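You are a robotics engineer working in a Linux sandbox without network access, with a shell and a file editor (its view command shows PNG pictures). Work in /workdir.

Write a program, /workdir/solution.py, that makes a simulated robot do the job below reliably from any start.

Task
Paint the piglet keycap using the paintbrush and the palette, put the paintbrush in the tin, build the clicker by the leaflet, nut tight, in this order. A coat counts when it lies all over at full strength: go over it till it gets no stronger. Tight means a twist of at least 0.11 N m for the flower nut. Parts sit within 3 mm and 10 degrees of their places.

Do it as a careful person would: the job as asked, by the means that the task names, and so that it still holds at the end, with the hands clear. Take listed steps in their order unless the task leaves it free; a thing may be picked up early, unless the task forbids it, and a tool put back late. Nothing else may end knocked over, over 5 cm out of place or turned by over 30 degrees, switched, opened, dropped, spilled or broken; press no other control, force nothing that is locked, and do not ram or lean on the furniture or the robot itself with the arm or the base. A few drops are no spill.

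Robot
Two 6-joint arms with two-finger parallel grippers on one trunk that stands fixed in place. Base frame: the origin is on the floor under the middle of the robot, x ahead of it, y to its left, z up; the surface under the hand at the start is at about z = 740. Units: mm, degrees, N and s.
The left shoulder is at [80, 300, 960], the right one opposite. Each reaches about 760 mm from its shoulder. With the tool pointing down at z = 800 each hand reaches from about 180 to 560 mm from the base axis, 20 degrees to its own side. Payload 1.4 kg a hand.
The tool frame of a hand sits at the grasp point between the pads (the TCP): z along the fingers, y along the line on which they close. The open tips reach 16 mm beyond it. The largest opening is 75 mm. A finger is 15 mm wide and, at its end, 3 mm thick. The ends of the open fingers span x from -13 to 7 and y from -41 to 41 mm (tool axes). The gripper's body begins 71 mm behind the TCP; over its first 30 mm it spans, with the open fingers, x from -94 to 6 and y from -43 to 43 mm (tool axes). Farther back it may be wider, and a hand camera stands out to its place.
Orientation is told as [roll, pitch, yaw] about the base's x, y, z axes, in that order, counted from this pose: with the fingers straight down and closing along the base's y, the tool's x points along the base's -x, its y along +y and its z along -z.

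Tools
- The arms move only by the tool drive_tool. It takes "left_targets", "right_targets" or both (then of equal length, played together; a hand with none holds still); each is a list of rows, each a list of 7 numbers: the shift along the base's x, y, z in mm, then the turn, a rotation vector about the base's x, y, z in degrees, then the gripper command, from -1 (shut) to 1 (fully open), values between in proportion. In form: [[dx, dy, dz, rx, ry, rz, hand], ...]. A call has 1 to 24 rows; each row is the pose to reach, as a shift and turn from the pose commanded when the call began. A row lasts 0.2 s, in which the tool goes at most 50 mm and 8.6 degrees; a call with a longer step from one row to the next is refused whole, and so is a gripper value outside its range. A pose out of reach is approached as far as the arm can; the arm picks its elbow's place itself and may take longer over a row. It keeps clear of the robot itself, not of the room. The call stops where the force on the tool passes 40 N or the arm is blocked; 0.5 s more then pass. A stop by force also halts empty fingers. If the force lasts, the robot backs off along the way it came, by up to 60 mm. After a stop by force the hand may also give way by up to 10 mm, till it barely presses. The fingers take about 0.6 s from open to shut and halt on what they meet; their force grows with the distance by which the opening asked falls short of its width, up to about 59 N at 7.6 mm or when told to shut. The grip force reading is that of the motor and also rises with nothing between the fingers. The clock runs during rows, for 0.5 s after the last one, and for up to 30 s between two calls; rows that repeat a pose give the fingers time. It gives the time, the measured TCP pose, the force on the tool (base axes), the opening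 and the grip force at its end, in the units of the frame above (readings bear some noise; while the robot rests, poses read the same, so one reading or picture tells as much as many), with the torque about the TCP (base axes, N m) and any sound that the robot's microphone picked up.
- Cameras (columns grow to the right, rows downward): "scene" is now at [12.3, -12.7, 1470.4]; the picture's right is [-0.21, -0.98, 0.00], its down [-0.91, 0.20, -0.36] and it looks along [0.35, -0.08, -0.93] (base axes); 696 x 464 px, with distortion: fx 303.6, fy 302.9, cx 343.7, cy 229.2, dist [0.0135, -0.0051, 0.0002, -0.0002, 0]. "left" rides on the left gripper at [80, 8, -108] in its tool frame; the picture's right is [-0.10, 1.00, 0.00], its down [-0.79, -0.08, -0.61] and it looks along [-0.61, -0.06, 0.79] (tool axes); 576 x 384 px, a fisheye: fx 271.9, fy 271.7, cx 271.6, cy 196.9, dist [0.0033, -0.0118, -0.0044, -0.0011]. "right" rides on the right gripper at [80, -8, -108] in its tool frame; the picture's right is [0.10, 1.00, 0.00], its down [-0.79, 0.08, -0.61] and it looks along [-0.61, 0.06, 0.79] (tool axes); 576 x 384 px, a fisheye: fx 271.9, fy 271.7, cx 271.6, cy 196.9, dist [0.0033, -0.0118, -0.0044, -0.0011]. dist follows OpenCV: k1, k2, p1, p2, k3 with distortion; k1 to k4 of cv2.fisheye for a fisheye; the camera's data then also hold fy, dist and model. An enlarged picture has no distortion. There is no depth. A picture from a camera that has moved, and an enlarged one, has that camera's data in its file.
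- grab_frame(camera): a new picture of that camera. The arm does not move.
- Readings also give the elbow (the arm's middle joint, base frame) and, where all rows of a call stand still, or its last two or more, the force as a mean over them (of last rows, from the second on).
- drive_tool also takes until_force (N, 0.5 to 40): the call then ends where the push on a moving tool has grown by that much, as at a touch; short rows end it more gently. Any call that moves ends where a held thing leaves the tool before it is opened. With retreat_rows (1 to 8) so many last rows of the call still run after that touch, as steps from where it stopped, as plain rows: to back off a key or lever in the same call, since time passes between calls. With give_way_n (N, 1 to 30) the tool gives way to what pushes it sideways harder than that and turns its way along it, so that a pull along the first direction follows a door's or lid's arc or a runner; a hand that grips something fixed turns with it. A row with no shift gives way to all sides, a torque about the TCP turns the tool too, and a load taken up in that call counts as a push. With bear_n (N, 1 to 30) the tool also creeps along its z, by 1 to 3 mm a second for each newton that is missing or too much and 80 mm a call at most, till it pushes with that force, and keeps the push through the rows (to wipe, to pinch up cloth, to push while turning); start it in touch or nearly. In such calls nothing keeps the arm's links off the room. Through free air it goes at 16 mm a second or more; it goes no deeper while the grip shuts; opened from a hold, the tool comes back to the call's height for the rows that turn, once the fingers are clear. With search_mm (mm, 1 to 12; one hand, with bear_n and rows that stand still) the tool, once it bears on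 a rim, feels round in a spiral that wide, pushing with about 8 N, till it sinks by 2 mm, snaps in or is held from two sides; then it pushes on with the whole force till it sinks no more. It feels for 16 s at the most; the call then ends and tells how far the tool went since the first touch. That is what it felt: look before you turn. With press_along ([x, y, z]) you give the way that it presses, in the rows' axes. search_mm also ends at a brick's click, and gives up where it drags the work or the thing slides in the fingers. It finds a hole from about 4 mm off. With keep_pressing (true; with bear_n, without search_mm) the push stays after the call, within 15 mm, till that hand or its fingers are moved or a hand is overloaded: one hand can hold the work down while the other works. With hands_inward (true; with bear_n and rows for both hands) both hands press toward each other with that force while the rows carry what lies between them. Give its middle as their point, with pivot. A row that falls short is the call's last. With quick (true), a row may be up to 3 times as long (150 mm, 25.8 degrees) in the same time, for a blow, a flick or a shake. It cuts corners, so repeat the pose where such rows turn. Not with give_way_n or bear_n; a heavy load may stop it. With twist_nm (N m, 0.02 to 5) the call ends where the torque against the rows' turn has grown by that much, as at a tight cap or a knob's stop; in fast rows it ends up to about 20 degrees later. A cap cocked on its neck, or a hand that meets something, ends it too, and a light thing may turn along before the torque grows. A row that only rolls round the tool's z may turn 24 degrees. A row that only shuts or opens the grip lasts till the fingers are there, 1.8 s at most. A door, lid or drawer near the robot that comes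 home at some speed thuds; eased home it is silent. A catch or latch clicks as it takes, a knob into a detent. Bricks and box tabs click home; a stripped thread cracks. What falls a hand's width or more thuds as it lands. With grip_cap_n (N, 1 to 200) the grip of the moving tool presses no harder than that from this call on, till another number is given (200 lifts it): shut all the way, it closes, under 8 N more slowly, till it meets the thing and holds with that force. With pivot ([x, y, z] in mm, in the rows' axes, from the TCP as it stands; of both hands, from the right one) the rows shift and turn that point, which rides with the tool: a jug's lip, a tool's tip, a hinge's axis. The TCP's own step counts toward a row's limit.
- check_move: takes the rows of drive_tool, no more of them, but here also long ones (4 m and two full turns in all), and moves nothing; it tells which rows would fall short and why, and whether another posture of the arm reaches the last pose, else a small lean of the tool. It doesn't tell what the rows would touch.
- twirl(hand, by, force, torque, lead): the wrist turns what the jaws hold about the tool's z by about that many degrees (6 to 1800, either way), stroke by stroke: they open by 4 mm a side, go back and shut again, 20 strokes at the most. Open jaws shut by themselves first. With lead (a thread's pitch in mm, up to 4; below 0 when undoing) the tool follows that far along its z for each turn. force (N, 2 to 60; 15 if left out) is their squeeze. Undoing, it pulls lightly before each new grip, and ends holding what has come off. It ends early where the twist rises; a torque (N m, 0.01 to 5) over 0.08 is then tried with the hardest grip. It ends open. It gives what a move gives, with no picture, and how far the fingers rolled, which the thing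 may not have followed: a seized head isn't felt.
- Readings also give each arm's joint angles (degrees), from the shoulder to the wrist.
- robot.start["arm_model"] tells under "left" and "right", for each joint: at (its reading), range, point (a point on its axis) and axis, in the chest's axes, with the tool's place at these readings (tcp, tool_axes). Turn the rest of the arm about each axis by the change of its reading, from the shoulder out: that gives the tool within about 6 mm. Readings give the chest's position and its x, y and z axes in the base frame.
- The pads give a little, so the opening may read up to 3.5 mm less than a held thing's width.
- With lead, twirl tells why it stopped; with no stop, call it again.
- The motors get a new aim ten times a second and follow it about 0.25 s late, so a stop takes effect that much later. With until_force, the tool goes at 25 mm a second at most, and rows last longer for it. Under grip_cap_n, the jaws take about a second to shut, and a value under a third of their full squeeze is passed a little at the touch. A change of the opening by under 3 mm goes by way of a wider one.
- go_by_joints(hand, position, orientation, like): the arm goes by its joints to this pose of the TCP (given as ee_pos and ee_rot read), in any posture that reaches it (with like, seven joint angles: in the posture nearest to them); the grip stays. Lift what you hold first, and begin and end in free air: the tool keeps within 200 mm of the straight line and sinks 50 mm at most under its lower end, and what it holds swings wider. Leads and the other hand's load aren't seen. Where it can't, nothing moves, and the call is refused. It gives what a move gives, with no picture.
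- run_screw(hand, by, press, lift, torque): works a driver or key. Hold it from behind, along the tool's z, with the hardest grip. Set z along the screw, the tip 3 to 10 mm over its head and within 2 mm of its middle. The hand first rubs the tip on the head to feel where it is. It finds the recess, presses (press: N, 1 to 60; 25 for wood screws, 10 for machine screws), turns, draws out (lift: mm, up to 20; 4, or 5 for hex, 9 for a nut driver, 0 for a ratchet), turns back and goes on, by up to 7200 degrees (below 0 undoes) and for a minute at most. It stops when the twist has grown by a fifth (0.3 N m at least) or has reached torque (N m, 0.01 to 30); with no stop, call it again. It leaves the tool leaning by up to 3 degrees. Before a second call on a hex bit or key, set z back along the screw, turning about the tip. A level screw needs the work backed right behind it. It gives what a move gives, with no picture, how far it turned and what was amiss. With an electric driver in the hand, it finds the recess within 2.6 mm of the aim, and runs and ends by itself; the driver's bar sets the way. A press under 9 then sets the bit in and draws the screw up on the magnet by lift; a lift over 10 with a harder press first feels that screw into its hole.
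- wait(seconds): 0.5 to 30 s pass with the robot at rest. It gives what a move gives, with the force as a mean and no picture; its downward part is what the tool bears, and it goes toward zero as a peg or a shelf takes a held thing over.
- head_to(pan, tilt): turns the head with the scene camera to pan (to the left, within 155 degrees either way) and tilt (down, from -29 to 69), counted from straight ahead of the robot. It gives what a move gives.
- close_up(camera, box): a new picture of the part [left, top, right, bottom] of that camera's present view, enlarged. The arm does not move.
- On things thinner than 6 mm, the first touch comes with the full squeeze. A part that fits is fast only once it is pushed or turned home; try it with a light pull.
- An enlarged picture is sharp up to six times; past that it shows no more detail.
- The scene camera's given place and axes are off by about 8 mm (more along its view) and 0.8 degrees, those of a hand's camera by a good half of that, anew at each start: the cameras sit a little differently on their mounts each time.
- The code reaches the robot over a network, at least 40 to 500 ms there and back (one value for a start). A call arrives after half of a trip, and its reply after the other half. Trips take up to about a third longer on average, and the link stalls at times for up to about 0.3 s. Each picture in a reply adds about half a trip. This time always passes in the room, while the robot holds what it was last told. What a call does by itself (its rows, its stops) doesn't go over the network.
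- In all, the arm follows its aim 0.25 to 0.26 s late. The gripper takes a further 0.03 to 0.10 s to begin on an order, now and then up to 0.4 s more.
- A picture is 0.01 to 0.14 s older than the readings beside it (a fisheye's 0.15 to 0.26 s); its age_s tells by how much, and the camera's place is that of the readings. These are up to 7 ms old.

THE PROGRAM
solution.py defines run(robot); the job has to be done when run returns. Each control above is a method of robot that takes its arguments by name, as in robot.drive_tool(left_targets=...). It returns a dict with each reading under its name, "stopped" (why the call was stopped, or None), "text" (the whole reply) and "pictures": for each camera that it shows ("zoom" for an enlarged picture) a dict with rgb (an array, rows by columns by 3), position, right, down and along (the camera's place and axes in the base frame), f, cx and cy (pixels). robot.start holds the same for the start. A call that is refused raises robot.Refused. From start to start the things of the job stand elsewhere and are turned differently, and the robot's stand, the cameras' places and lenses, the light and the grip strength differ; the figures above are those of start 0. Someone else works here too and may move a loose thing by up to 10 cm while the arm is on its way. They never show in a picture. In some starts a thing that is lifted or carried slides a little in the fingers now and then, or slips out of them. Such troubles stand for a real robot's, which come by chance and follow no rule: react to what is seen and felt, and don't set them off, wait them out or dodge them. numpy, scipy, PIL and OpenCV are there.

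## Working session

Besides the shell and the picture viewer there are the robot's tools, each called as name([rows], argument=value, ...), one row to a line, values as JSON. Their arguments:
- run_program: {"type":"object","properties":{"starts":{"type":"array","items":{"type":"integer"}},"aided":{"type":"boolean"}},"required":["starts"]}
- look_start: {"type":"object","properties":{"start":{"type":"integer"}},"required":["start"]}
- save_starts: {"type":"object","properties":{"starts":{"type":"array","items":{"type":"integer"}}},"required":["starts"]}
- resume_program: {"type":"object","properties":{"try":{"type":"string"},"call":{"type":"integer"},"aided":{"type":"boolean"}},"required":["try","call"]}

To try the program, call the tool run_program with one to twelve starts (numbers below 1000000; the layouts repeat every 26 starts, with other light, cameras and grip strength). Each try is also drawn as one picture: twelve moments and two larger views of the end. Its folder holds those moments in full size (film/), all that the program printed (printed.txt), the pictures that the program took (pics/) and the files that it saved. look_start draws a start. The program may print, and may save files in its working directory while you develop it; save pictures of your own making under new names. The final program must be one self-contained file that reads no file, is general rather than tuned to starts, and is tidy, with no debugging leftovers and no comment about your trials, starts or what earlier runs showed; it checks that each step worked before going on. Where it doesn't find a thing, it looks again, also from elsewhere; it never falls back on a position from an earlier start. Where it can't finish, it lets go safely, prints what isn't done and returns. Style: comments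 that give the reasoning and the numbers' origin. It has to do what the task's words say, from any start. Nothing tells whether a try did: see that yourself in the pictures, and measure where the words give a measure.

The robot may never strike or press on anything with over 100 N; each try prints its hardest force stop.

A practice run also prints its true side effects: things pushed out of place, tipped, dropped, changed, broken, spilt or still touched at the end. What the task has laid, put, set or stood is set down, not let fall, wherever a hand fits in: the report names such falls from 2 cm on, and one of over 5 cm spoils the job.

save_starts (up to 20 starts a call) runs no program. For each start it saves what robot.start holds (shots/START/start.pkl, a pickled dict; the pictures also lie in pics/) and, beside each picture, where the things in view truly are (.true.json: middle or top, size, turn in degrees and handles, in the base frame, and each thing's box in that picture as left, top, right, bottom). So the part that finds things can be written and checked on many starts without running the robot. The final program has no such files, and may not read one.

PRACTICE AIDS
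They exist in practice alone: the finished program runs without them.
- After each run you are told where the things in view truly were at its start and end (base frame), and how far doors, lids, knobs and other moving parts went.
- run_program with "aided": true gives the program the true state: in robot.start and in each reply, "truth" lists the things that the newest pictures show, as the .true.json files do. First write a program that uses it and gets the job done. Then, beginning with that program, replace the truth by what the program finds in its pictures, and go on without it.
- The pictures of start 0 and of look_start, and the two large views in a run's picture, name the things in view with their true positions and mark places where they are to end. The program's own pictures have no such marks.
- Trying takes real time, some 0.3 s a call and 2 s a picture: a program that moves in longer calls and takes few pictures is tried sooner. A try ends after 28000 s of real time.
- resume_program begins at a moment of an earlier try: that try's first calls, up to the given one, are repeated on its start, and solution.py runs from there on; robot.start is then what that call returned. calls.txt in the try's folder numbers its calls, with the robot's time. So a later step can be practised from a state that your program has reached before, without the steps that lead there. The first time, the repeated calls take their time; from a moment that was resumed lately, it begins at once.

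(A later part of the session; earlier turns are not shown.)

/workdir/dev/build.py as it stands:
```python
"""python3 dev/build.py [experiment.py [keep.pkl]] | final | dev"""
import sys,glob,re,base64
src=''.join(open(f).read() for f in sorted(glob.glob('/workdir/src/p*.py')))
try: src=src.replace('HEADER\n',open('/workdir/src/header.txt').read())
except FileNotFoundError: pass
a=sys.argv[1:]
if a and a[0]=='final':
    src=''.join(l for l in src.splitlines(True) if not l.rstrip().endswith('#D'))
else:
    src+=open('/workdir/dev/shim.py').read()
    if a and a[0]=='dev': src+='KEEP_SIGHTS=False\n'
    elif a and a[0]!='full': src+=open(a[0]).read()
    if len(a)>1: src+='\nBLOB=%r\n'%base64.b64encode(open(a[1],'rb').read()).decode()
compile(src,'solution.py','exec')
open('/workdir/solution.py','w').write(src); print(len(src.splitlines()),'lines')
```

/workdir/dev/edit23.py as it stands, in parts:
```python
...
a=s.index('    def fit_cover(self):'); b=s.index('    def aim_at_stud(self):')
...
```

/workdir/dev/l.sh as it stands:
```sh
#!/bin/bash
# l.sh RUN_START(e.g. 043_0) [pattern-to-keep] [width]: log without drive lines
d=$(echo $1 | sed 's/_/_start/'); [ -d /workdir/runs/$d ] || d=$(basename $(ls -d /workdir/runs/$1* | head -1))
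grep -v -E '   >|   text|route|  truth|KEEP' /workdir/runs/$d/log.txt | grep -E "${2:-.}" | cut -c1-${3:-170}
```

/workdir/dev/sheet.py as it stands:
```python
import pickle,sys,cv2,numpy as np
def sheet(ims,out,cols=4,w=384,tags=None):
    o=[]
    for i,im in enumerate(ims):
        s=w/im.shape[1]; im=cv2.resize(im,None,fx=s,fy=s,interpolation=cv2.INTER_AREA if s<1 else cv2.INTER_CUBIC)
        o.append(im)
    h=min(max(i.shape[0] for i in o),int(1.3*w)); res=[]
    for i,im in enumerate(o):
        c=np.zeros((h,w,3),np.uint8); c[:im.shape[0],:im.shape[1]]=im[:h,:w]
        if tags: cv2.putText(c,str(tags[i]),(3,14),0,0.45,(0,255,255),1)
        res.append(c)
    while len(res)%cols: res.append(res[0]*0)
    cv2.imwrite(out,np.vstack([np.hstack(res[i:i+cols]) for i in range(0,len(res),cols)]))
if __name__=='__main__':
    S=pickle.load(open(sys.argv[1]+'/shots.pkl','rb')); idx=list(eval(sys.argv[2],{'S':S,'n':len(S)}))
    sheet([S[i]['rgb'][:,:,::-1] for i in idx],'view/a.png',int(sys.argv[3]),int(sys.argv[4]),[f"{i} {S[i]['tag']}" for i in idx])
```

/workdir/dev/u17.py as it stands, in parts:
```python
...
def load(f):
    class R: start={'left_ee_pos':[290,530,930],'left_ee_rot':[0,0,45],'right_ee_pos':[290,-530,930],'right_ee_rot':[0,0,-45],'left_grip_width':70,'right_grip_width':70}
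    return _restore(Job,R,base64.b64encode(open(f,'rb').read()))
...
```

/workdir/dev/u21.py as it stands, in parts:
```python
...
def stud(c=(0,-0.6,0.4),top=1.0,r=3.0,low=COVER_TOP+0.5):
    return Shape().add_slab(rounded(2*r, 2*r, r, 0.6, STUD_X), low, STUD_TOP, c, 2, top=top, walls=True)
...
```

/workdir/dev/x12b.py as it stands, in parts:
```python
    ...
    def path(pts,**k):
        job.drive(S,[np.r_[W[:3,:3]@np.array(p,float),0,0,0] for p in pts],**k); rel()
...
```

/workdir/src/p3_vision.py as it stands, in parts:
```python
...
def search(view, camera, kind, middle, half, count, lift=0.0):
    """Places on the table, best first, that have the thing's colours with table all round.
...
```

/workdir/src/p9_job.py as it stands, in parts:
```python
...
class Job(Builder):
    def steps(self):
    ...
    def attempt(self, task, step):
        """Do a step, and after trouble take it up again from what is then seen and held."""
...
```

View /workdir/view/a.png

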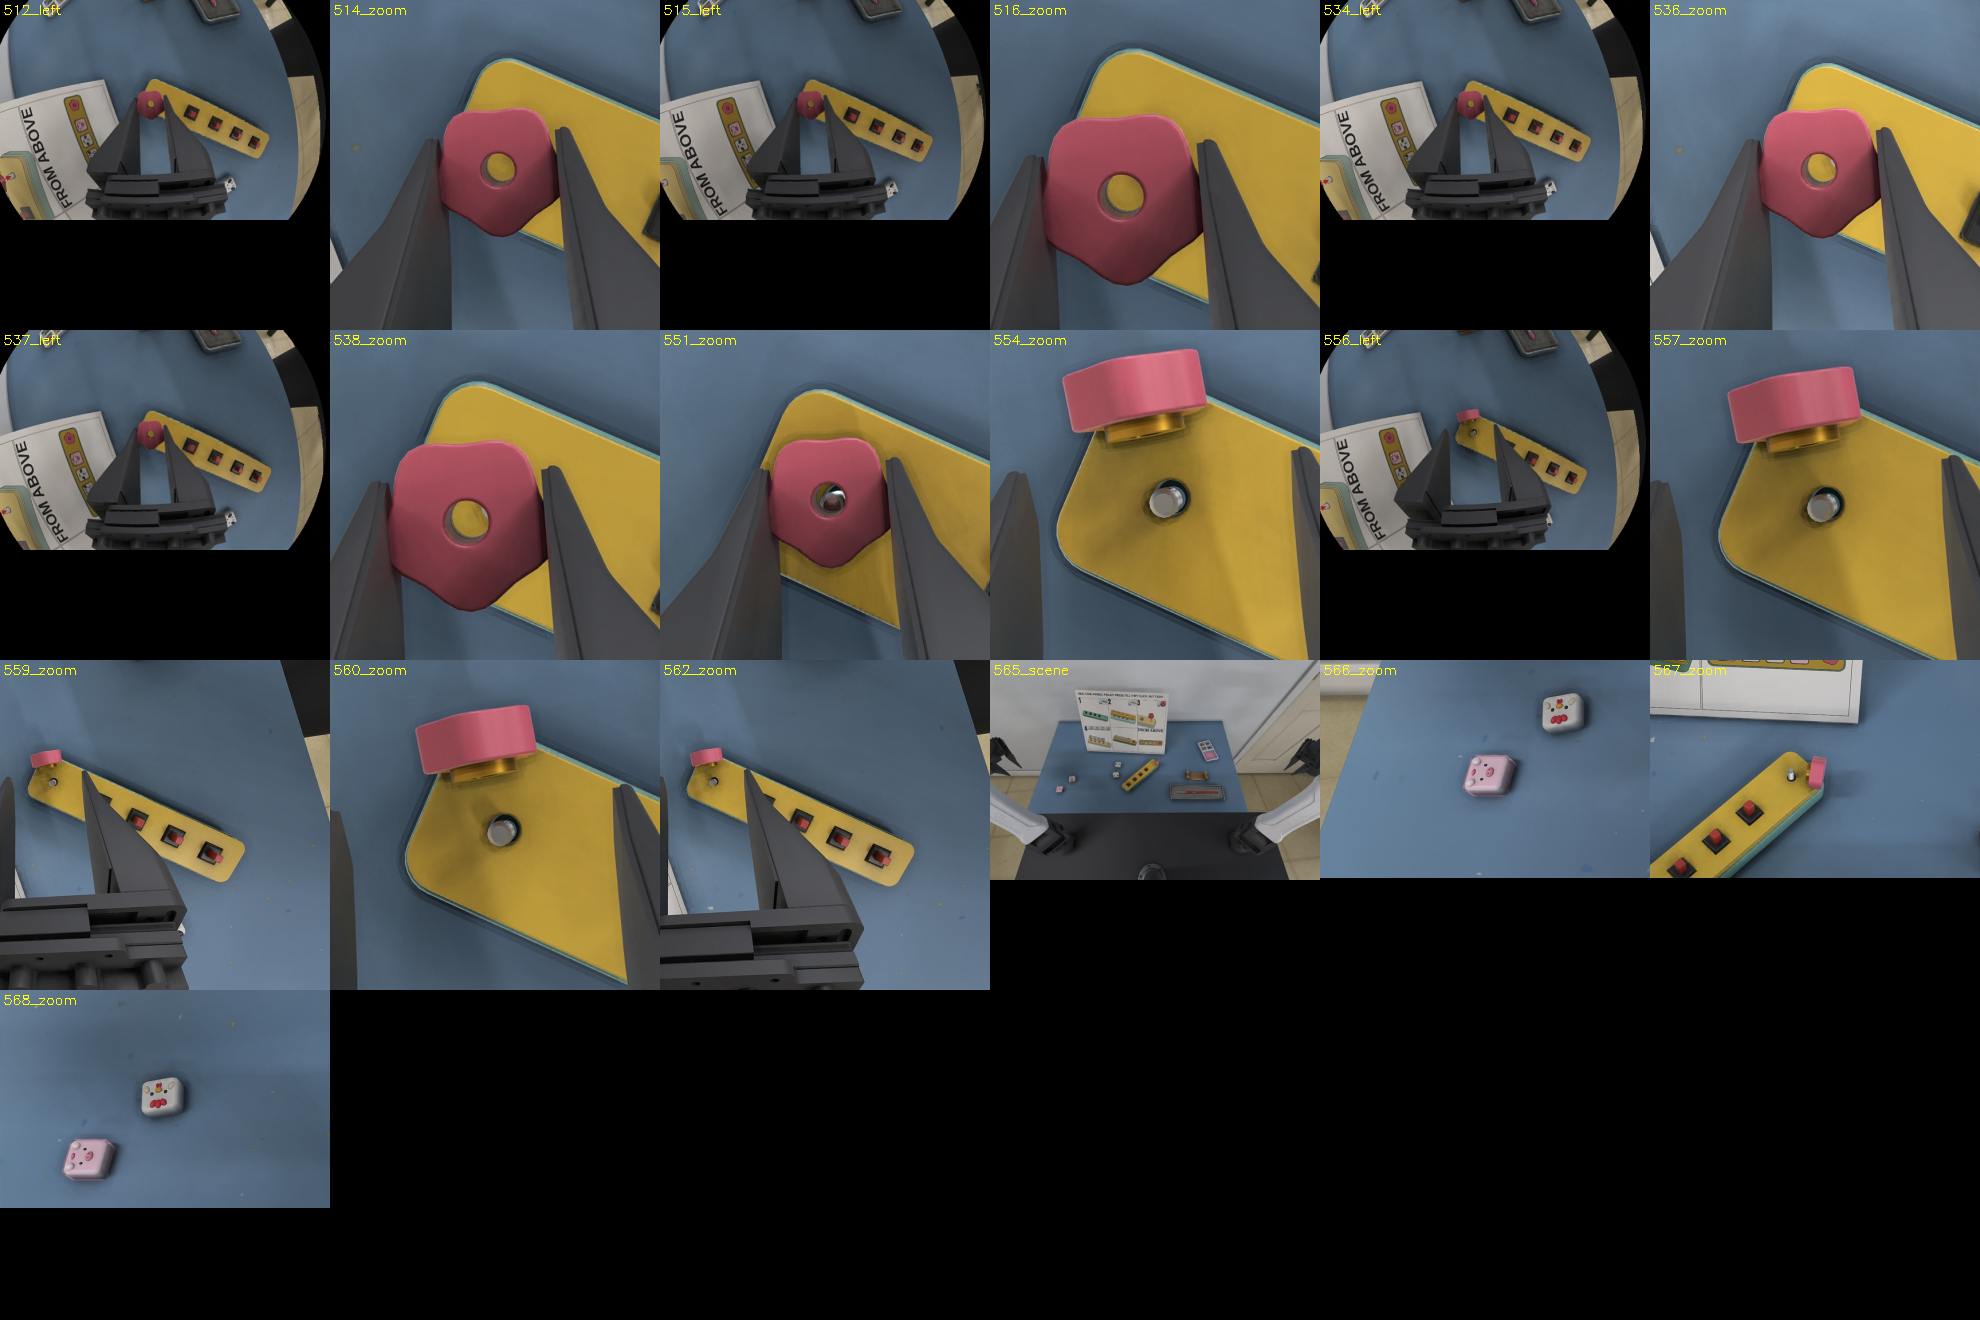

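```bash
cd /workdir; cat > dev/u40.py <<'EOF'
import re,glob,sys
for f in sorted(sum((glob.glob(f'/workdir/runs/{p}/log.txt') for p in sys.argv[1:]),[])):
    on=False; lean=None; stud=[]; pk=[]; hs=[]
    for l in open(f):
        if 'STEP' in l: on='put the nut on' in l
        if not on: continue
        num=lambda s:[float(x) for x in re.findall(r'-?\d+\.?\d*',s)]
        if 'at grasp left nut' in l: lean=num(l.split('nut')[1])[3:6]
        if '] stud' in l: stud.append(' '.join(l.split()[3:5]))
        if '] peck' in l: pk.append(num(l.split('peck')[1])[4])
        if '] height' in l: hs.append(num(l.split('height')[1])[2])
    if pk: print(f.split('/')[-2],lean,stud,pk,hs)
EOF
python3 dev/u40.py '058*' '059*' '06[0-7]*'; cat > dev/x46.py <<'EOF'
def experiment(robot):
    job=Job(robot); steps=list(job.steps())
    while len(steps)>6 and job.attempt(*steps[0]):
        del steps[0]; job.done(steps)
TRIES=3
EOF
python3 dev/build.py dev/x46.py
```

```text
058_start0 [0.0, 0.0, -72.0] ['1.00 27'] [36.86, 36.97, 36.85, 36.77, 32.28] [32.59]
058_start1 [0.0, 0.0, -36.0] ['0.96 26'] [32.9] [33.09]
058_start11 [0.0, 0.0, -36.0] ['1.00 27'] [32.55] [32.56]
058_start12 [0.0, 0.0, -36.0] ['1.00 27'] [32.7] [33.02]
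058_start14 [-18.83, 25.91, 70.26] ['0.00 0'] [35.55, 35.75, 34.88, 32.89] [35.53, 32.81]
058_start16 [0.0, 0.0, -36.0] ['0.83 24'] [31.93] [32.12]
058_start18 [0.0, 0.0, -36.0] ['0.85 22', '0.96 25'] [35.62, 37.34, 37.32, 37.0, 39.99, 37.14, 34.77] [35.0]
058_start19 [0.0, 0.0, 72.0] ['1.00 27'] [32.62] [32.76]
058_start20 [0.0, 0.0, 0.0] ['0.92 24'] [33.62] [33.6]
058_start22 [0.0, 0.0, 72.0] ['0.96 26'] [33.31] [33.21]
058_start4 [0.0, 0.0, 72.0] ['0.96 25'] [32.5] [32.69]
058_start9 [0.0, 0.0, 36.0] ['1.00 27'] [32.85] [33.0]
059_start100 [0.0, 0.0, 72.0] ['1.00 28'] [34.53] [34.65]
059_start101 [-9.42, -29.0, -35.16] ['0.79 26'] [38.07, 37.96, 34.23] [34.21]
059_start102 [0.0, 0.0, 108.0] ['1.00 27'] [36.05, 36.12, 34.08] [33.89]
059_start103 [0.0, 0.0, -36.0] ['0.92 24'] [32.25] [32.55]
059_start104 [0.0, 0.0, -144.0] ['0.93 25'] [33.01] [33.42]
059_start105 [0.0, 0.0, -36.0] ['1.00 26'] [32.5] [32.99]
059_start106 [0.0, 0.0, -72.0] ['1.00 27'] [32.46] [32.45]
059_start107 [0.0, -30.0, 0.0] ['0.94 31'] [37.07, 37.64, 33.27] [33.15]
059_start108 [0.0, 0.0, 72.0] ['1.00 28'] [32.96] [33.17]
059_start109 [0.0, 0.0, -36.0] ['1.00 27'] [37.5, 38.21, 35.48, 35.19] [35.64, 35.01]
059_start110 [0.0, 0.0, 0.0] ['0.93 25'] [33.1] [33.2]
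059_start111 [0.0, 0.0, -36.0] ['0.96 26'] [32.79] [32.72]
062_start102 [14.13, -10.26, 107.3] ['0.97 30'] [36.92, 37.09, 33.4] [33.48]
063_start102 [0.0, 0.0, 108.0] ['0.96 26'] [36.56, 36.44, 36.62, 35.8, 31.96] [32.1]
067_start206 [0.0, 0.0, 36.0] ['1.00 26'] [31.96] [32.43]
067_start210 [0.0, 0.0, -72.0] ['1.00 27', '1.00 27'] [36.44, 36.63, 36.53, 36.55, 36.55, 36.54, 36.49, 36.39, 32.42] [32.49]
067_start212 [0.0, 0.0, 72.0] ['0.96 26'] [32.83] [33.31]
067_start213 [0.0, 0.0, -36.0] ['1.00 27'] [33.82] [33.76]
067_start214 [-9.42, -29.0, -35.16] ['0.76 26'] [32.49] [32.51]
067_start215 [0.0, 0.0, -36.0] ['1.00 29'] [32.69] [32.61]
067_start216 [0.0, 0.0, -72.0] ['1.00 27'] [32.72] [32.69]
067_start217 [0.0, 0.0, 36.0] ['1.00 27'] [32.66] [32.94]
067_start218 [0.0, 0.0, 0.0] ['1.00 26'] [32.6] [32.82]
067_start219 [0.0, 0.0, -36.0] ['0.96 26'] [33.61] [33.78]
067_start220 [0.0, 0.0, -36.0] ['0.96 26'] [32.72] [32.74]
067_start221 [0.0, 0.0, 36.0] ['1.00 27'] [32.95] [32.85]
2482 lines
```

run_program(starts=[222,226], aided=true)

```text
start 222: the program ran to its end; ended at 960 s after 500 calls; force stops 0; side effects: none; picture: runs/072_start222/film.png
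truly, at the start (base frame, mm): paintbrush middle [369.0, -217.0, 762.0], turned -3.0 degrees; piglet keycap middle [279.0, 148.0, 747.0], turned -94.0 degrees; palette middle [522.0, -306.0, 745.0], turned 14.0 degrees; tin top [282.0, -212.0, 744.0], turned -91.0 degrees; clicker base middle [313.0, 25.0, 759.0], turned 25.0 degrees; clicker cover middle [426.0, 330.0, 744.0], turned -93.0 degrees; hen keycap middle [356.0, 392.0, 747.0], turned 101.0 degrees; cow keycap middle [376.0, 180.0, 747.0], turned 98.0 degrees; panda keycap middle [436.0, 174.0, 747.0], turned -98.0 degrees; brush rest middle [369.0, -222.0, 752.0], turned -93.0 degrees; tin middle [282.0, -212.0, 749.0], turned -91.0 degrees; leaflet middle [609.0, 136.0, 873.0], turned -93.0 degrees; fourth switch stem middle [346.0, 40.0, 774.0], slid to -0.0 (shut 0.0, open 3.0); third switch stem middle [311.0, 24.0, 774.0], slid to -0.0 (shut 0.0, open 3.0); second switch stem middle [277.0, 8.0, 774.0], slid to -0.0 (shut 0.0, open 3.0); first switch stem middle [242.0, -8.0, 774.0], slid to -0.0 (shut 0.0, open 3.0)
truly, at the end (base frame, mm): paintbrush middle [283.0, -214.0, 749.0], turned -1.0 degrees; piglet keycap middle [300.0, 437.0, 747.0], turned 0.0 degrees; palette middle [523.0, -306.0, 745.0], turned 14.0 degrees; tin top [282.0, -212.0, 744.0], turned -91.0 degrees; clicker base middle [372.0, 54.0, 759.0], turned -46.0 degrees; clicker cover middle [372.0, 54.0, 762.0], turned -46.0 degrees; flower nut middle [431.0, -6.0, 780.0], turned 147.0 degrees; hen keycap middle [356.0, 392.0, 747.0], turned 101.0 degrees; cow keycap middle [376.0, 180.0, 747.0], turned 98.0 degrees; panda keycap middle [436.0, 174.0, 747.0], turned -98.0 degrees; fourth switch stem middle [397.0,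 29.0, 774.0], slid to -0.0 (shut 0.0, open 3.0); third switch stem middle [370.0, 56.0, 774.0], slid to -0.0 (shut 0.0, open 3.0); second switch stem middle [344.0, 83.0, 774.0], slid to -0.0 (shut 0.0, open 3.0); first switch stem middle [317.0, 110.0, 774.0], slid to -0.0 (shut 0.0, open 3.0); leaflet middle [609.0, 136.0, 873.0], turned -93.0 degrees; brush rest middle [370.0, -222.0, 752.0], turned -93.0 degrees
truly, parts that move: fourth switch stem slides from 0 (shut) to 3 (open) mm: -0 at the start, -0 to -0 on the way, -0 at the end; third switch stem slides from 0 (shut) to 3 (open) mm: -0 at the start, -0 to -0 on the way, -0 at the end; second switch stem slides from 0 (shut) to 3 (open) mm: -0 at the start, -0 to -0 on the way, -0 at the end; first switch stem slides from 0 (shut) to 3 (open) mm: -0 at the start, -0 to -0 on the way, -0 at the end

start 226: the program ran to its end; ended at 735 s after 447 calls; force stops 0; side effects: none; picture: runs/072_start226/film.png
truly, at the start (base frame, mm): paintbrush middle [357.0, -230.0, 762.0], turned 3.0 degrees; piglet keycap middle [372.0, -70.0, 747.0], turned 85.0 degrees; palette middle [482.0, -375.0, 745.0], turned -104.0 degrees; tin top [271.0, -365.0, 744.0], turned -95.0 degrees; clicker base middle [256.0, -11.0, 759.0], turned 87.0 degrees; clicker cover middle [504.0, 272.0, 744.0], turned 97.0 degrees; flower nut middle [434.0, 256.0, 747.0], turned -5.0 degrees; hen keycap middle [394.0, 145.0, 747.0], turned -65.0 degrees; cow keycap middle [479.0, -63.0, 747.0], turned -17.0 degrees; panda keycap middle [329.0, 74.0, 747.0], turned -44.0 degrees; brush rest middle [358.0, -235.0, 752.0], turned -87.0 degrees; tin middle [271.0, -365.0, 749.0], turned -95.0 degrees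; first switch stem middle [251.0, -89.0, 774.0], slid to -0.0 (shut 0.0, open 3.0); second switch stem middle [254.0, -51.0, 774.0], slid to -0.0 (shut 0.0, open 3.0); leaflet middle [626.0, -70.0, 873.0], turned -87.0 degrees; fourth switch stem middle [258.0, 25.0, 774.0], slid to -0.0 (shut 0.0, open 3.0)
truly, at the end (base frame, mm): paintbrush middle [269.0, -367.0, 749.0], turned -5.0 degrees; piglet keycap middle [325.0, 142.0, 747.0], turned -56.0 degrees; palette middle [482.0, -375.0, 745.0], turned -104.0 degrees; tin top [271.0, -365.0, 744.0], turned -95.0 degrees; clicker base middle [256.0, -11.0, 759.0], turned 87.0 degrees; clicker cover middle [256.0, -11.0, 762.0], turned 87.0 degrees; flower nut middle [261.0, 74.0, 780.0], turned -19.0 degrees; hen keycap middle [433.0, 75.0, 747.0], turned -52.0 degrees; cow keycap middle [479.0, -63.0, 747.0], turned -17.0 degrees; panda keycap middle [329.0, 74.0, 747.0], turned -44.0 degrees; fourth switch stem middle [258.0, 25.0, 774.0], slid to -0.0 (shut 0.0, open 3.0); third switch stem middle [256.0, -13.0, 774.0], slid to -0.0 (shut 0.0, open 3.0); second switch stem middle [254.0, -51.0, 774.0], slid to -0.0 (shut 0.0, open 3.0); first switch stem middle [251.0, -89.0, 774.0], slid to -0.0 (shut 0.0, open 3.0); tin middle [271.0, -365.0, 749.0], turned -95.0 degrees; brush rest middle [357.0, -235.0, 752.0], turned -86.0 degrees
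truly, parts that move: first switch stem slides from 0 (shut) to 3 (open) mm: -0 at the start, -0 to -0 on the way, -0 at the end; second switch stem slides from 0 (shut) to 3 (open) mm: -0 at the start, -0 to -0 on the way, -0 at the end; fourth switch stem slides from 0 (shut) to 3 (open) mm: -0 at the start, -0 to -0 on the way, -0 at the end; third switch stem slides from 0 (shut) to 3 (open) mm: -0 at the start, -0 to -0 on the way, -0 at the end
```

```bash
cd /workdir; python3 dev/u40.py '072*'; for s in 222 226; do dev/l.sh 072_$s . 150 | sed -n '/STEP put the nut/,$p'; done
```

```text
072_start222 [-18.83, 25.91, 70.26] ['0.00 0'] [35.55, 36.05, 35.31] [35.12]
072_start226 [0.0, 0.0, -36.0] ['0.33 9'] [32.59] [32.56]
[470 902] STEP put the nut on 
[474 915] see left nut share 0.90 seen 1.00 chi 4 [-1.64  2.17 -2.61 -0.15  0.13 -0.23] [0.11 0.12 0.32 0.33 0.29 0.23] #212
[476 917] see left nut share 0.89 seen 1.00 chi 7 [-1.   -0.95 -0.02 -0.04 -0.11 -0.09] [0.11 0.11 0.29 0.29 0.27 0.21] #213
[479 924] at grasp left nut [  2.08   6.4   19.46 -18.83  25.91  70.26] [ 0.64 -0.82 -0.22  0.35  0.07  0.24] 
[482 928] in hand left nut 0.75 52 [-0.31  0.2   0.01  1.28  0.95 -0.6 ] [0.14 0.22 0.21 0.99 0.67 0.39] [  4.61   0.36 -19.5   20.65 -25.82 -70.39] #
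[482 928] easiest left 12.38 [418.44  -1.25 781.8    0.     0.    -0.22] 
[485 936] see left base share 0.84 seen 0.82 chi 9 [-1.59  3.19 -1.76 -0.57  0.26  0.21] [0.32 0.35 0.64 0.71 0.38 0.14] #215
[487 938] in hand left nut 0.74 52 [ 0.07 -0.17 -0.67 -0.49  0.46 -0.59] [0.08 0.07 0.14 0.34 0.41 0.24] [  4.94   0.23 -20.07  20.65 -25.06 -71.02] #
[488 938] see left base share 0.85 seen 0.81 chi 1 [-0.43 -0.25 -0.35 -0.53  0.17 -0.03] [0.37 0.32 0.67 0.63 0.36 0.14] #217
[489 938] stud 0.00 0 [-1.5 -1.5] #218
[491 943] hover nut [ 0.33 -0.32 42.85  0.02 -0.   44.94] 
[492 946] peck [0. 0.] [-0.16  0.28 35.55] 
[494 951] peck [ 1.18 -0.14] [ 0.74  0.01 36.05] 
[496 956] peck [0.6 0.9] [-0.48  0.27 35.31] 
[497 956] in hand left nut 0.73 51 [-0.01 -0.07 -0.18 -0.27 -0.28 -0.09] [0.09 0.08 0.18 0.38 0.45 0.29] [  4.97   0.22 -20.26  20.28 -25.11 -71.23] #
[497 956] height [-0.49 -0.22 35.12 -0.25  0.06 44.78] 
[500 959] part left nut 0.93 97 [-1.02  0.23 -0.28 -0.46  0.49 49.21] #220
[500 959] END real 796.76
[420 698] STEP put the nut on 
[423 704] see left nut share 0.93 seen 1.00 chi 0 [0.56 0.02 0.14 0.1  0.09 0.19] [0.12 0.12 0.29 0.34 0.35 0.25] #186
[425 706] see left nut share 0.97 seen 1.00 chi 3 [ 0.53  0.31  0.12  0.18  0.34 -0.  ] [0.12 0.12 0.27 0.3  0.3  0.23] #187
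[428 712] at grasp left nut [  0.49  -0.35  18.6    0.     0.   -36.  ] [-0.69 -0.01  0.04  0.03 -0.07  0.07] 
[431 715] in hand left nut 0.92 66 [ 0.17  0.16  0.04 -0.24 -0.43 -0.46] [0.1  0.09 0.13 0.34 0.36 0.33] [ -1.27   0.22 -18.03  -0.09  -0.49  35.54] #
[431 715] easiest left 19.77 [257.17  70.7  781.8    0.     0.   -19.11] 
[433 718] see left base share 0.56 seen 0.61 chi 5 [-1.24 -0.79 -0.46  0.85  0.26  0.04] [0.24 0.31 0.37 0.57 0.21 0.12] #189
[435 719] in hand left nut 0.92 66 [ 0.   -0.02  0.   -0.    0.09 -0.06] [0.1  0.1  0.14 0.35 0.33 0.35] [ -1.22   0.2  -18.06  -0.14  -0.4   35.46] #
[436 719] see left base share 0.49 seen 0.51 chi 4 [-0.12  0.28  0.25  0.96 -0.06 -0.01] [0.23 0.27 0.36 0.51 0.2  0.12] #191
[437 719] stud 0.33 9 [0.78 0.84] #192
[442 729] hover nut [   0.17   -0.13   41.35   -0.09   -0.06 -105.1 ] 
[443 732] peck [0. 0.] [ 0.51  0.13 32.59] 
[444 732] in hand left nut 0.90 65 [ 0.03  0.02 -0.03 -0.07 -0.25 -0.17] [0.1  0.09 0.13 0.34 0.31 0.32] [ -1.21   0.24 -18.07  -0.12  -0.65  35.29] #
[444 732] height [   0.18   -0.54   32.56   -0.47   -0.06 -105.16] 
[447 735] part left nut 0.89 93 [ 0.28  0.25  0.13  0.19  0.35 38.78] #194
[447 735] END real 678.21
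```

```bash
cd /workdir; python3 - <<'EOF'
import sys,glob,cv2,os
sys.path.insert(0,'/workdir/dev')
from sheet import sheet
fs=glob.glob('runs/072_start226/dbg/19[12]*')+sorted(glob.glob('runs/067_start21[0467]/dbg/*stud*'))+glob.glob('runs/072_start222/dbg/218*')
sheet([cv2.imread(f) for f in fs],'/workdir/view/a.png',4,420,[f[5:17]+os.path.basename(f)[:-4] for f in fs])
EOF
```

```text
(no output)
```

View /workdir/view/a.png

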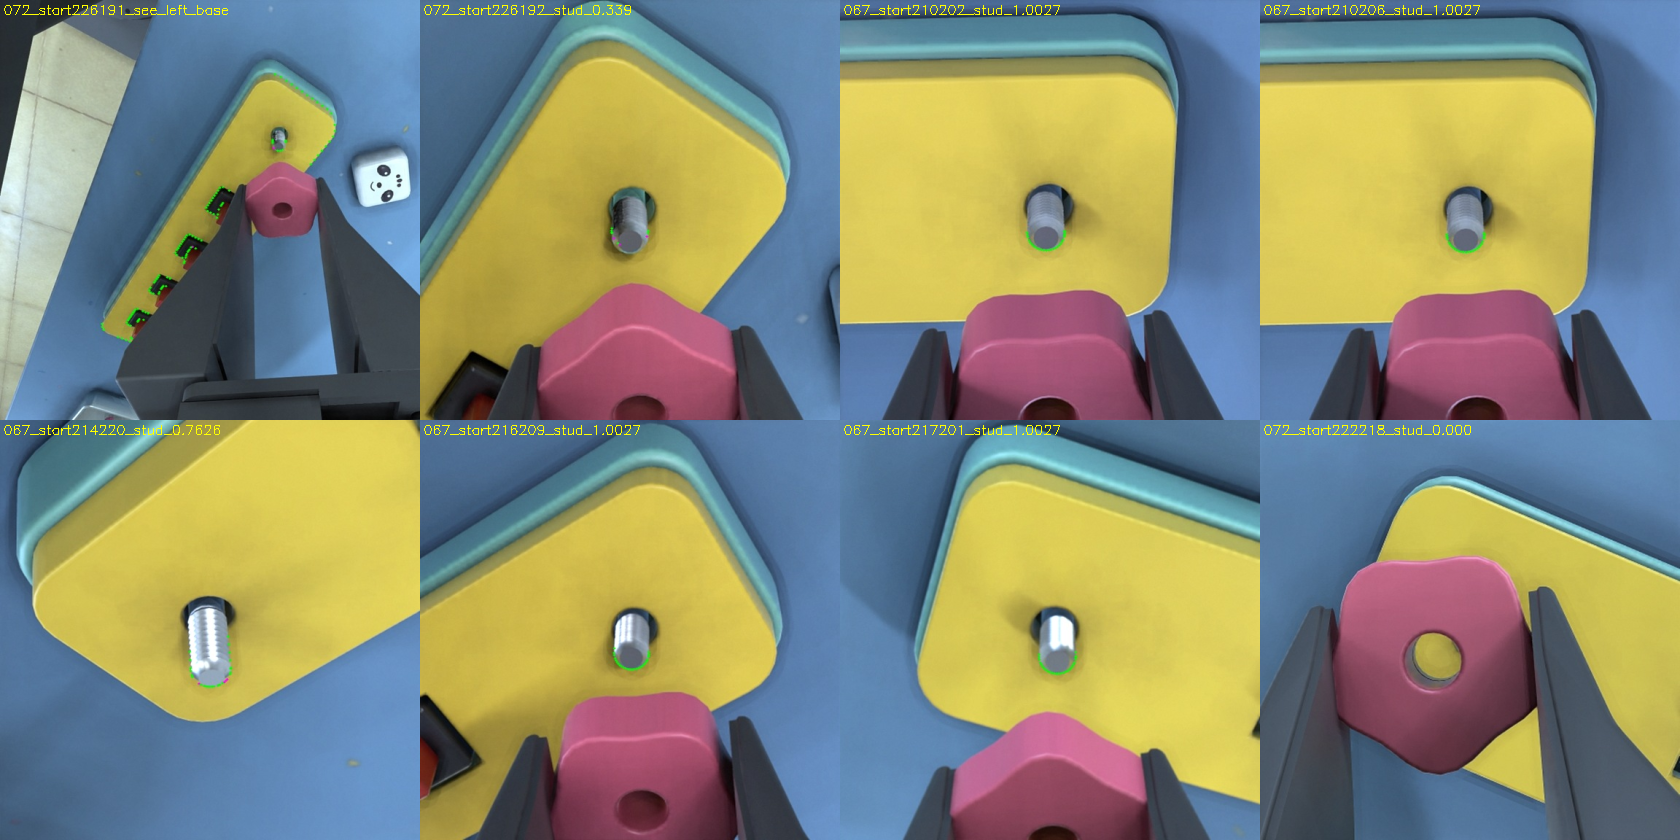

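```bash
cd /workdir; cat > dev/u41.py <<'EOF'
import re,glob,sys,numpy as np,collections
D=collections.defaultdict(list)
for f in sorted(sum((glob.glob(f'/workdir/runs/{p}/log.txt') for p in sys.argv[1:]),[])):
    st=''
    for l in open(f):
        if 'STEP' in l: st=' '.join(l.split('STEP')[1].split()[:3])
        if st.startswith('paint'): st='paint'
        if m:=re.search(r'see (left|right) (\w+) share ([\d.]+)',l): D[(st if m[2]=='base' else '',m[2])].append((float(m[3]),f.split('/')[-2]))
        if m:=re.search(r'not there (left|right) (\w+) ([\d.]+)',l):
            if float(m[3])>.3: print(f.split('/')[-2],st,l.strip()[:110])
        if m:=re.search(r'in hand (left|right) (\w+) ([\d.]+)',l): D[('hand',m[2])].append((float(m[3]),f.split('/')[-2]))
        if m:=re.search(r'part (left|right) (\w+) ([\d.]+)',l): D[('part',m[2])].append((float(m[3]),f.split('/')[-2]))
for k,v in sorted(D.items()):
    v.sort(); print(k,len(v),'median',v[len(v)//2][0],[(a,b[-3:]) for a,b in v[:5]])
EOF
python3 dev/u41.py '067*' '072*' '06[2-5]*'
```

```text
067_start206 click the hen [717 1275] not there left base 0.45 111 [0.55 0.6  0.51 0.17 0.17 0.34] #262
067_start212 calibrate the left [30 32] not there left base 0.49 173 [0.78 1.04 1.07 0.22 0.21 0.37] #34
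067_start212 calibrate the right [40 44] not there right base 0.79 11 [1.04 3.19 1.47 0.19 0.17 0.57] #41
067_start215 calibrate the left [32 32] not there left base 0.43 165 [0.88 1.28 1.24 0.18 0.23 0.37] #35
067_start215 calibrate the right [44 45] not there right cover 0.35 108 [3.04 1.25 1.34 0.16 0.14 0.55] #44
067_start216 calibrate the left [31 34] not there left palette 0.48 155 [0.95 0.89 1.08 0.23 0.26 0.38] #35
067_start217 calibrate the left [33 38] not there left base 0.47 197 [0.67 0.76 0.61 0.28 0.16 0.36] #37
067_start218 calibrate the right [36 41] not there right palette 0.44 55 [24.37 15.71 14.16  2.06  3.5   2.96] #37
067_start219 calibrate the right [48 45] not there right cover 0.70 19 [0.94 1.54 1.47 0.15 0.14 0.36] #46
067_start221 calibrate the left [23 23] not there left base 0.47 207 [0.94 1.69 2.06 0.26 0.35 0.41] #29
072_start226 calibrate the left [19 16] not there left cover 0.83 10 [1.33 1.17 2.49 0.48 0.3  0.4 ] #26
072_start226 calibrate the left [31 31] not there left base 0.44 183 [1.15 1.43 1.44 0.26 0.16 0.38] #34
('', 'brush') 36 median 0.76 [(0.68, '101'), (0.69, '213'), (0.69, '218'), (0.7, '215'), (0.7, '216')]
('', 'cover') 115 median 0.88 [(0.51, '218'), (0.52, '217'), (0.55, '215'), (0.67, '206'), (0.67, '217')]
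('', 'cow') 43 median 0.75 [(0.64, '216'), (0.65, '206'), (0.65, '216'), (0.66, '218'), (0.68, '206')]
('', 'hen') 38 median 0.77 [(0.74, '206'), (0.74, '216'), (0.74, '220'), (0.75, '213'), (0.75, '217')]
('', 'nut') 36 median 0.93 [(0.84, '218'), (0.86, '215'), (0.88, '210'), (0.88, '212'), (0.88, '216')]
('', 'palette') 132 median 0.86 [(0.53, '215'), (0.57, '217'), (0.65, '216'), (0.65, '220'), (0.65, '220')]
('', 'panda') 36 median 0.84 [(0.78, '217'), (0.79, '217'), (0.8, '218'), (0.81, '213'), (0.81, '216')]
('', 'piglet') 217 median 0.89 [(0.63, '215'), (0.69, '217'), (0.7, '101'), (0.74, '215'), (0.76, '217')]
('', 'tin') 14 median 0.95 [(0.67, '218'), (0.88, '212'), (0.91, '206'), (0.92, '214'), (0.92, '221')]
('calibrate the left', 'base') 32 median 0.77 [(0.57, '220'), (0.58, '221'), (0.6, '210'), (0.62, '218'), (0.63, '222')]
('calibrate the right', 'base') 40 median 0.8 [(0.52, '218'), (0.6, '220'), (0.63, '216'), (0.64, '217'), (0.65, '222')]
('click the cow', 'base') 40 median 0.78 [(0.59, '206'), (0.61, '217'), (0.67, '217'), (0.68, '206'), (0.69, '217')]
('click the hen', 'base') 42 median 0.69 [(0.54, '206'), (0.57, '206'), (0.57, '206'), (0.6, '206'), (0.6, '206')]
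('click the panda', 'base') 26 median 0.85 [(0.74, '214'), (0.78, '213'), (0.79, '206'), (0.79, '213'), (0.79, '217')]
('click the piglet', 'base') 32 median 0.85 [(0.71, '206'), (0.71, '213'), (0.72, '206'), (0.73, '214'), (0.79, '220')]
('hand', 'base') 26 median 0.77 [(0.52, '218'), (0.54, '218'), (0.57, '217'), (0.63, '217'), (0.68, '221')]
('hand', 'cover') 77 median 0.82 [(0.63, '210'), (0.66, '226'), (0.68, '220'), (0.69, '217'), (0.69, '218')]
('hand', 'cow') 45 median 0.79 [(0.0, '102'), (0.67, '216'), (0.71, '206'), (0.71, '220'), (0.72, '215')]
('hand', 'hen') 41 median 0.82 [(0.73, '206'), (0.73, '206'), (0.73, '206'), (0.73, '206'), (0.73, '206')]
('hand', 'nut') 50 median 0.88 [(0.73, '222'), (0.74, '222'), (0.75, '222'), (0.77, '217'), (0.8, '221')]
('hand', 'panda') 33 median 0.92 [(0.77, '218'), (0.84, '212'), (0.84, '217'), (0.85, '220'), (0.86, '216')]
('hand', 'piglet') 778 median 0.81 [(0.61, '206'), (0.62, '206'), (0.64, '216'), (0.64, '217'), (0.65, '206')]
('make room to', 'base') 39 median 0.79 [(0.52, '218'), (0.56, '218'), (0.61, '218'), (0.65, '217'), (0.68, '217')]
('part', 'cover') 17 median 0.78 [(0.69, '210'), (0.7, '217'), (0.74, '218'), (0.74, '226'), (0.75, '206')]
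('part', 'nut') 218 median 0.89 [(0.17, '217'), (0.79, '218'), (0.79, '221'), (0.81, '218'), (0.82, '214')]
('put the cover', 'base') 45 median 0.76 [(0.65, '206'), (0.67, '206'), (0.67, '217'), (0.69, '218'), (0.69, '222')]
('put the nut', 'base') 35 median 0.7 [(0.49, '226'), (0.56, '226'), (0.61, '206'), (0.61, '220'), (0.62, '206')]
('tighten the nut', 'base') 42 median 0.71 [(0.57, '217'), (0.57, '217'), (0.59, '214'), (0.59, '217'), (0.62, '218')]
```

```bash
cd /workdir/dev; python3 - <<'EOF'
import pickle,numpy as np
R=pickle.load(open('/tmp/u39.pkl','rb'))
for unc in (False,True):
    w=sorted(r[6][k,0] for r in R if (r[3],r[4]) in((0,0),(2,-9),(2,1)) and (r[0]=='put the cover on')==unc for k in (0,1,2) if r[6][k,2]>4)
    print(unc,len(w),np.round(w[-14:],2),np.round(np.percentile(w,(50,90,97)),2))
EOF
cd ..; python3 - <<'EOF'
import sys,glob,cv2,os
sys.path.insert(0,'/workdir/dev')
from sheet import sheet
fs=sum((glob.glob(f'runs/{p}*') for p in ('067_start212/dbg/034','067_start217/dbg/037','067_start221/dbg/029','072_start226/dbg/034')),[])+sorted(glob.glob('runs/067_start218/dbg/1[6-9]*see_*base*'))[:4]
sheet([cv2.imread(f) for f in fs],'/workdir/view/a.png',4,480,[f[5:17]+os.path.basename(f)[:-4] for f in fs])
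EOF
```

```text
False 405 [0.24 0.25 0.25 0.25 0.25 0.25 0.27 0.27 0.28 0.28 0.29 0.3  0.31 0.33] [0.13 0.19 0.25]
True 43 [0.19 0.2  0.2  0.2  0.2  0.2  0.21 0.21 0.22 0.22 0.25 0.3  0.31 0.64] [0.16 0.22 0.3 ]
```

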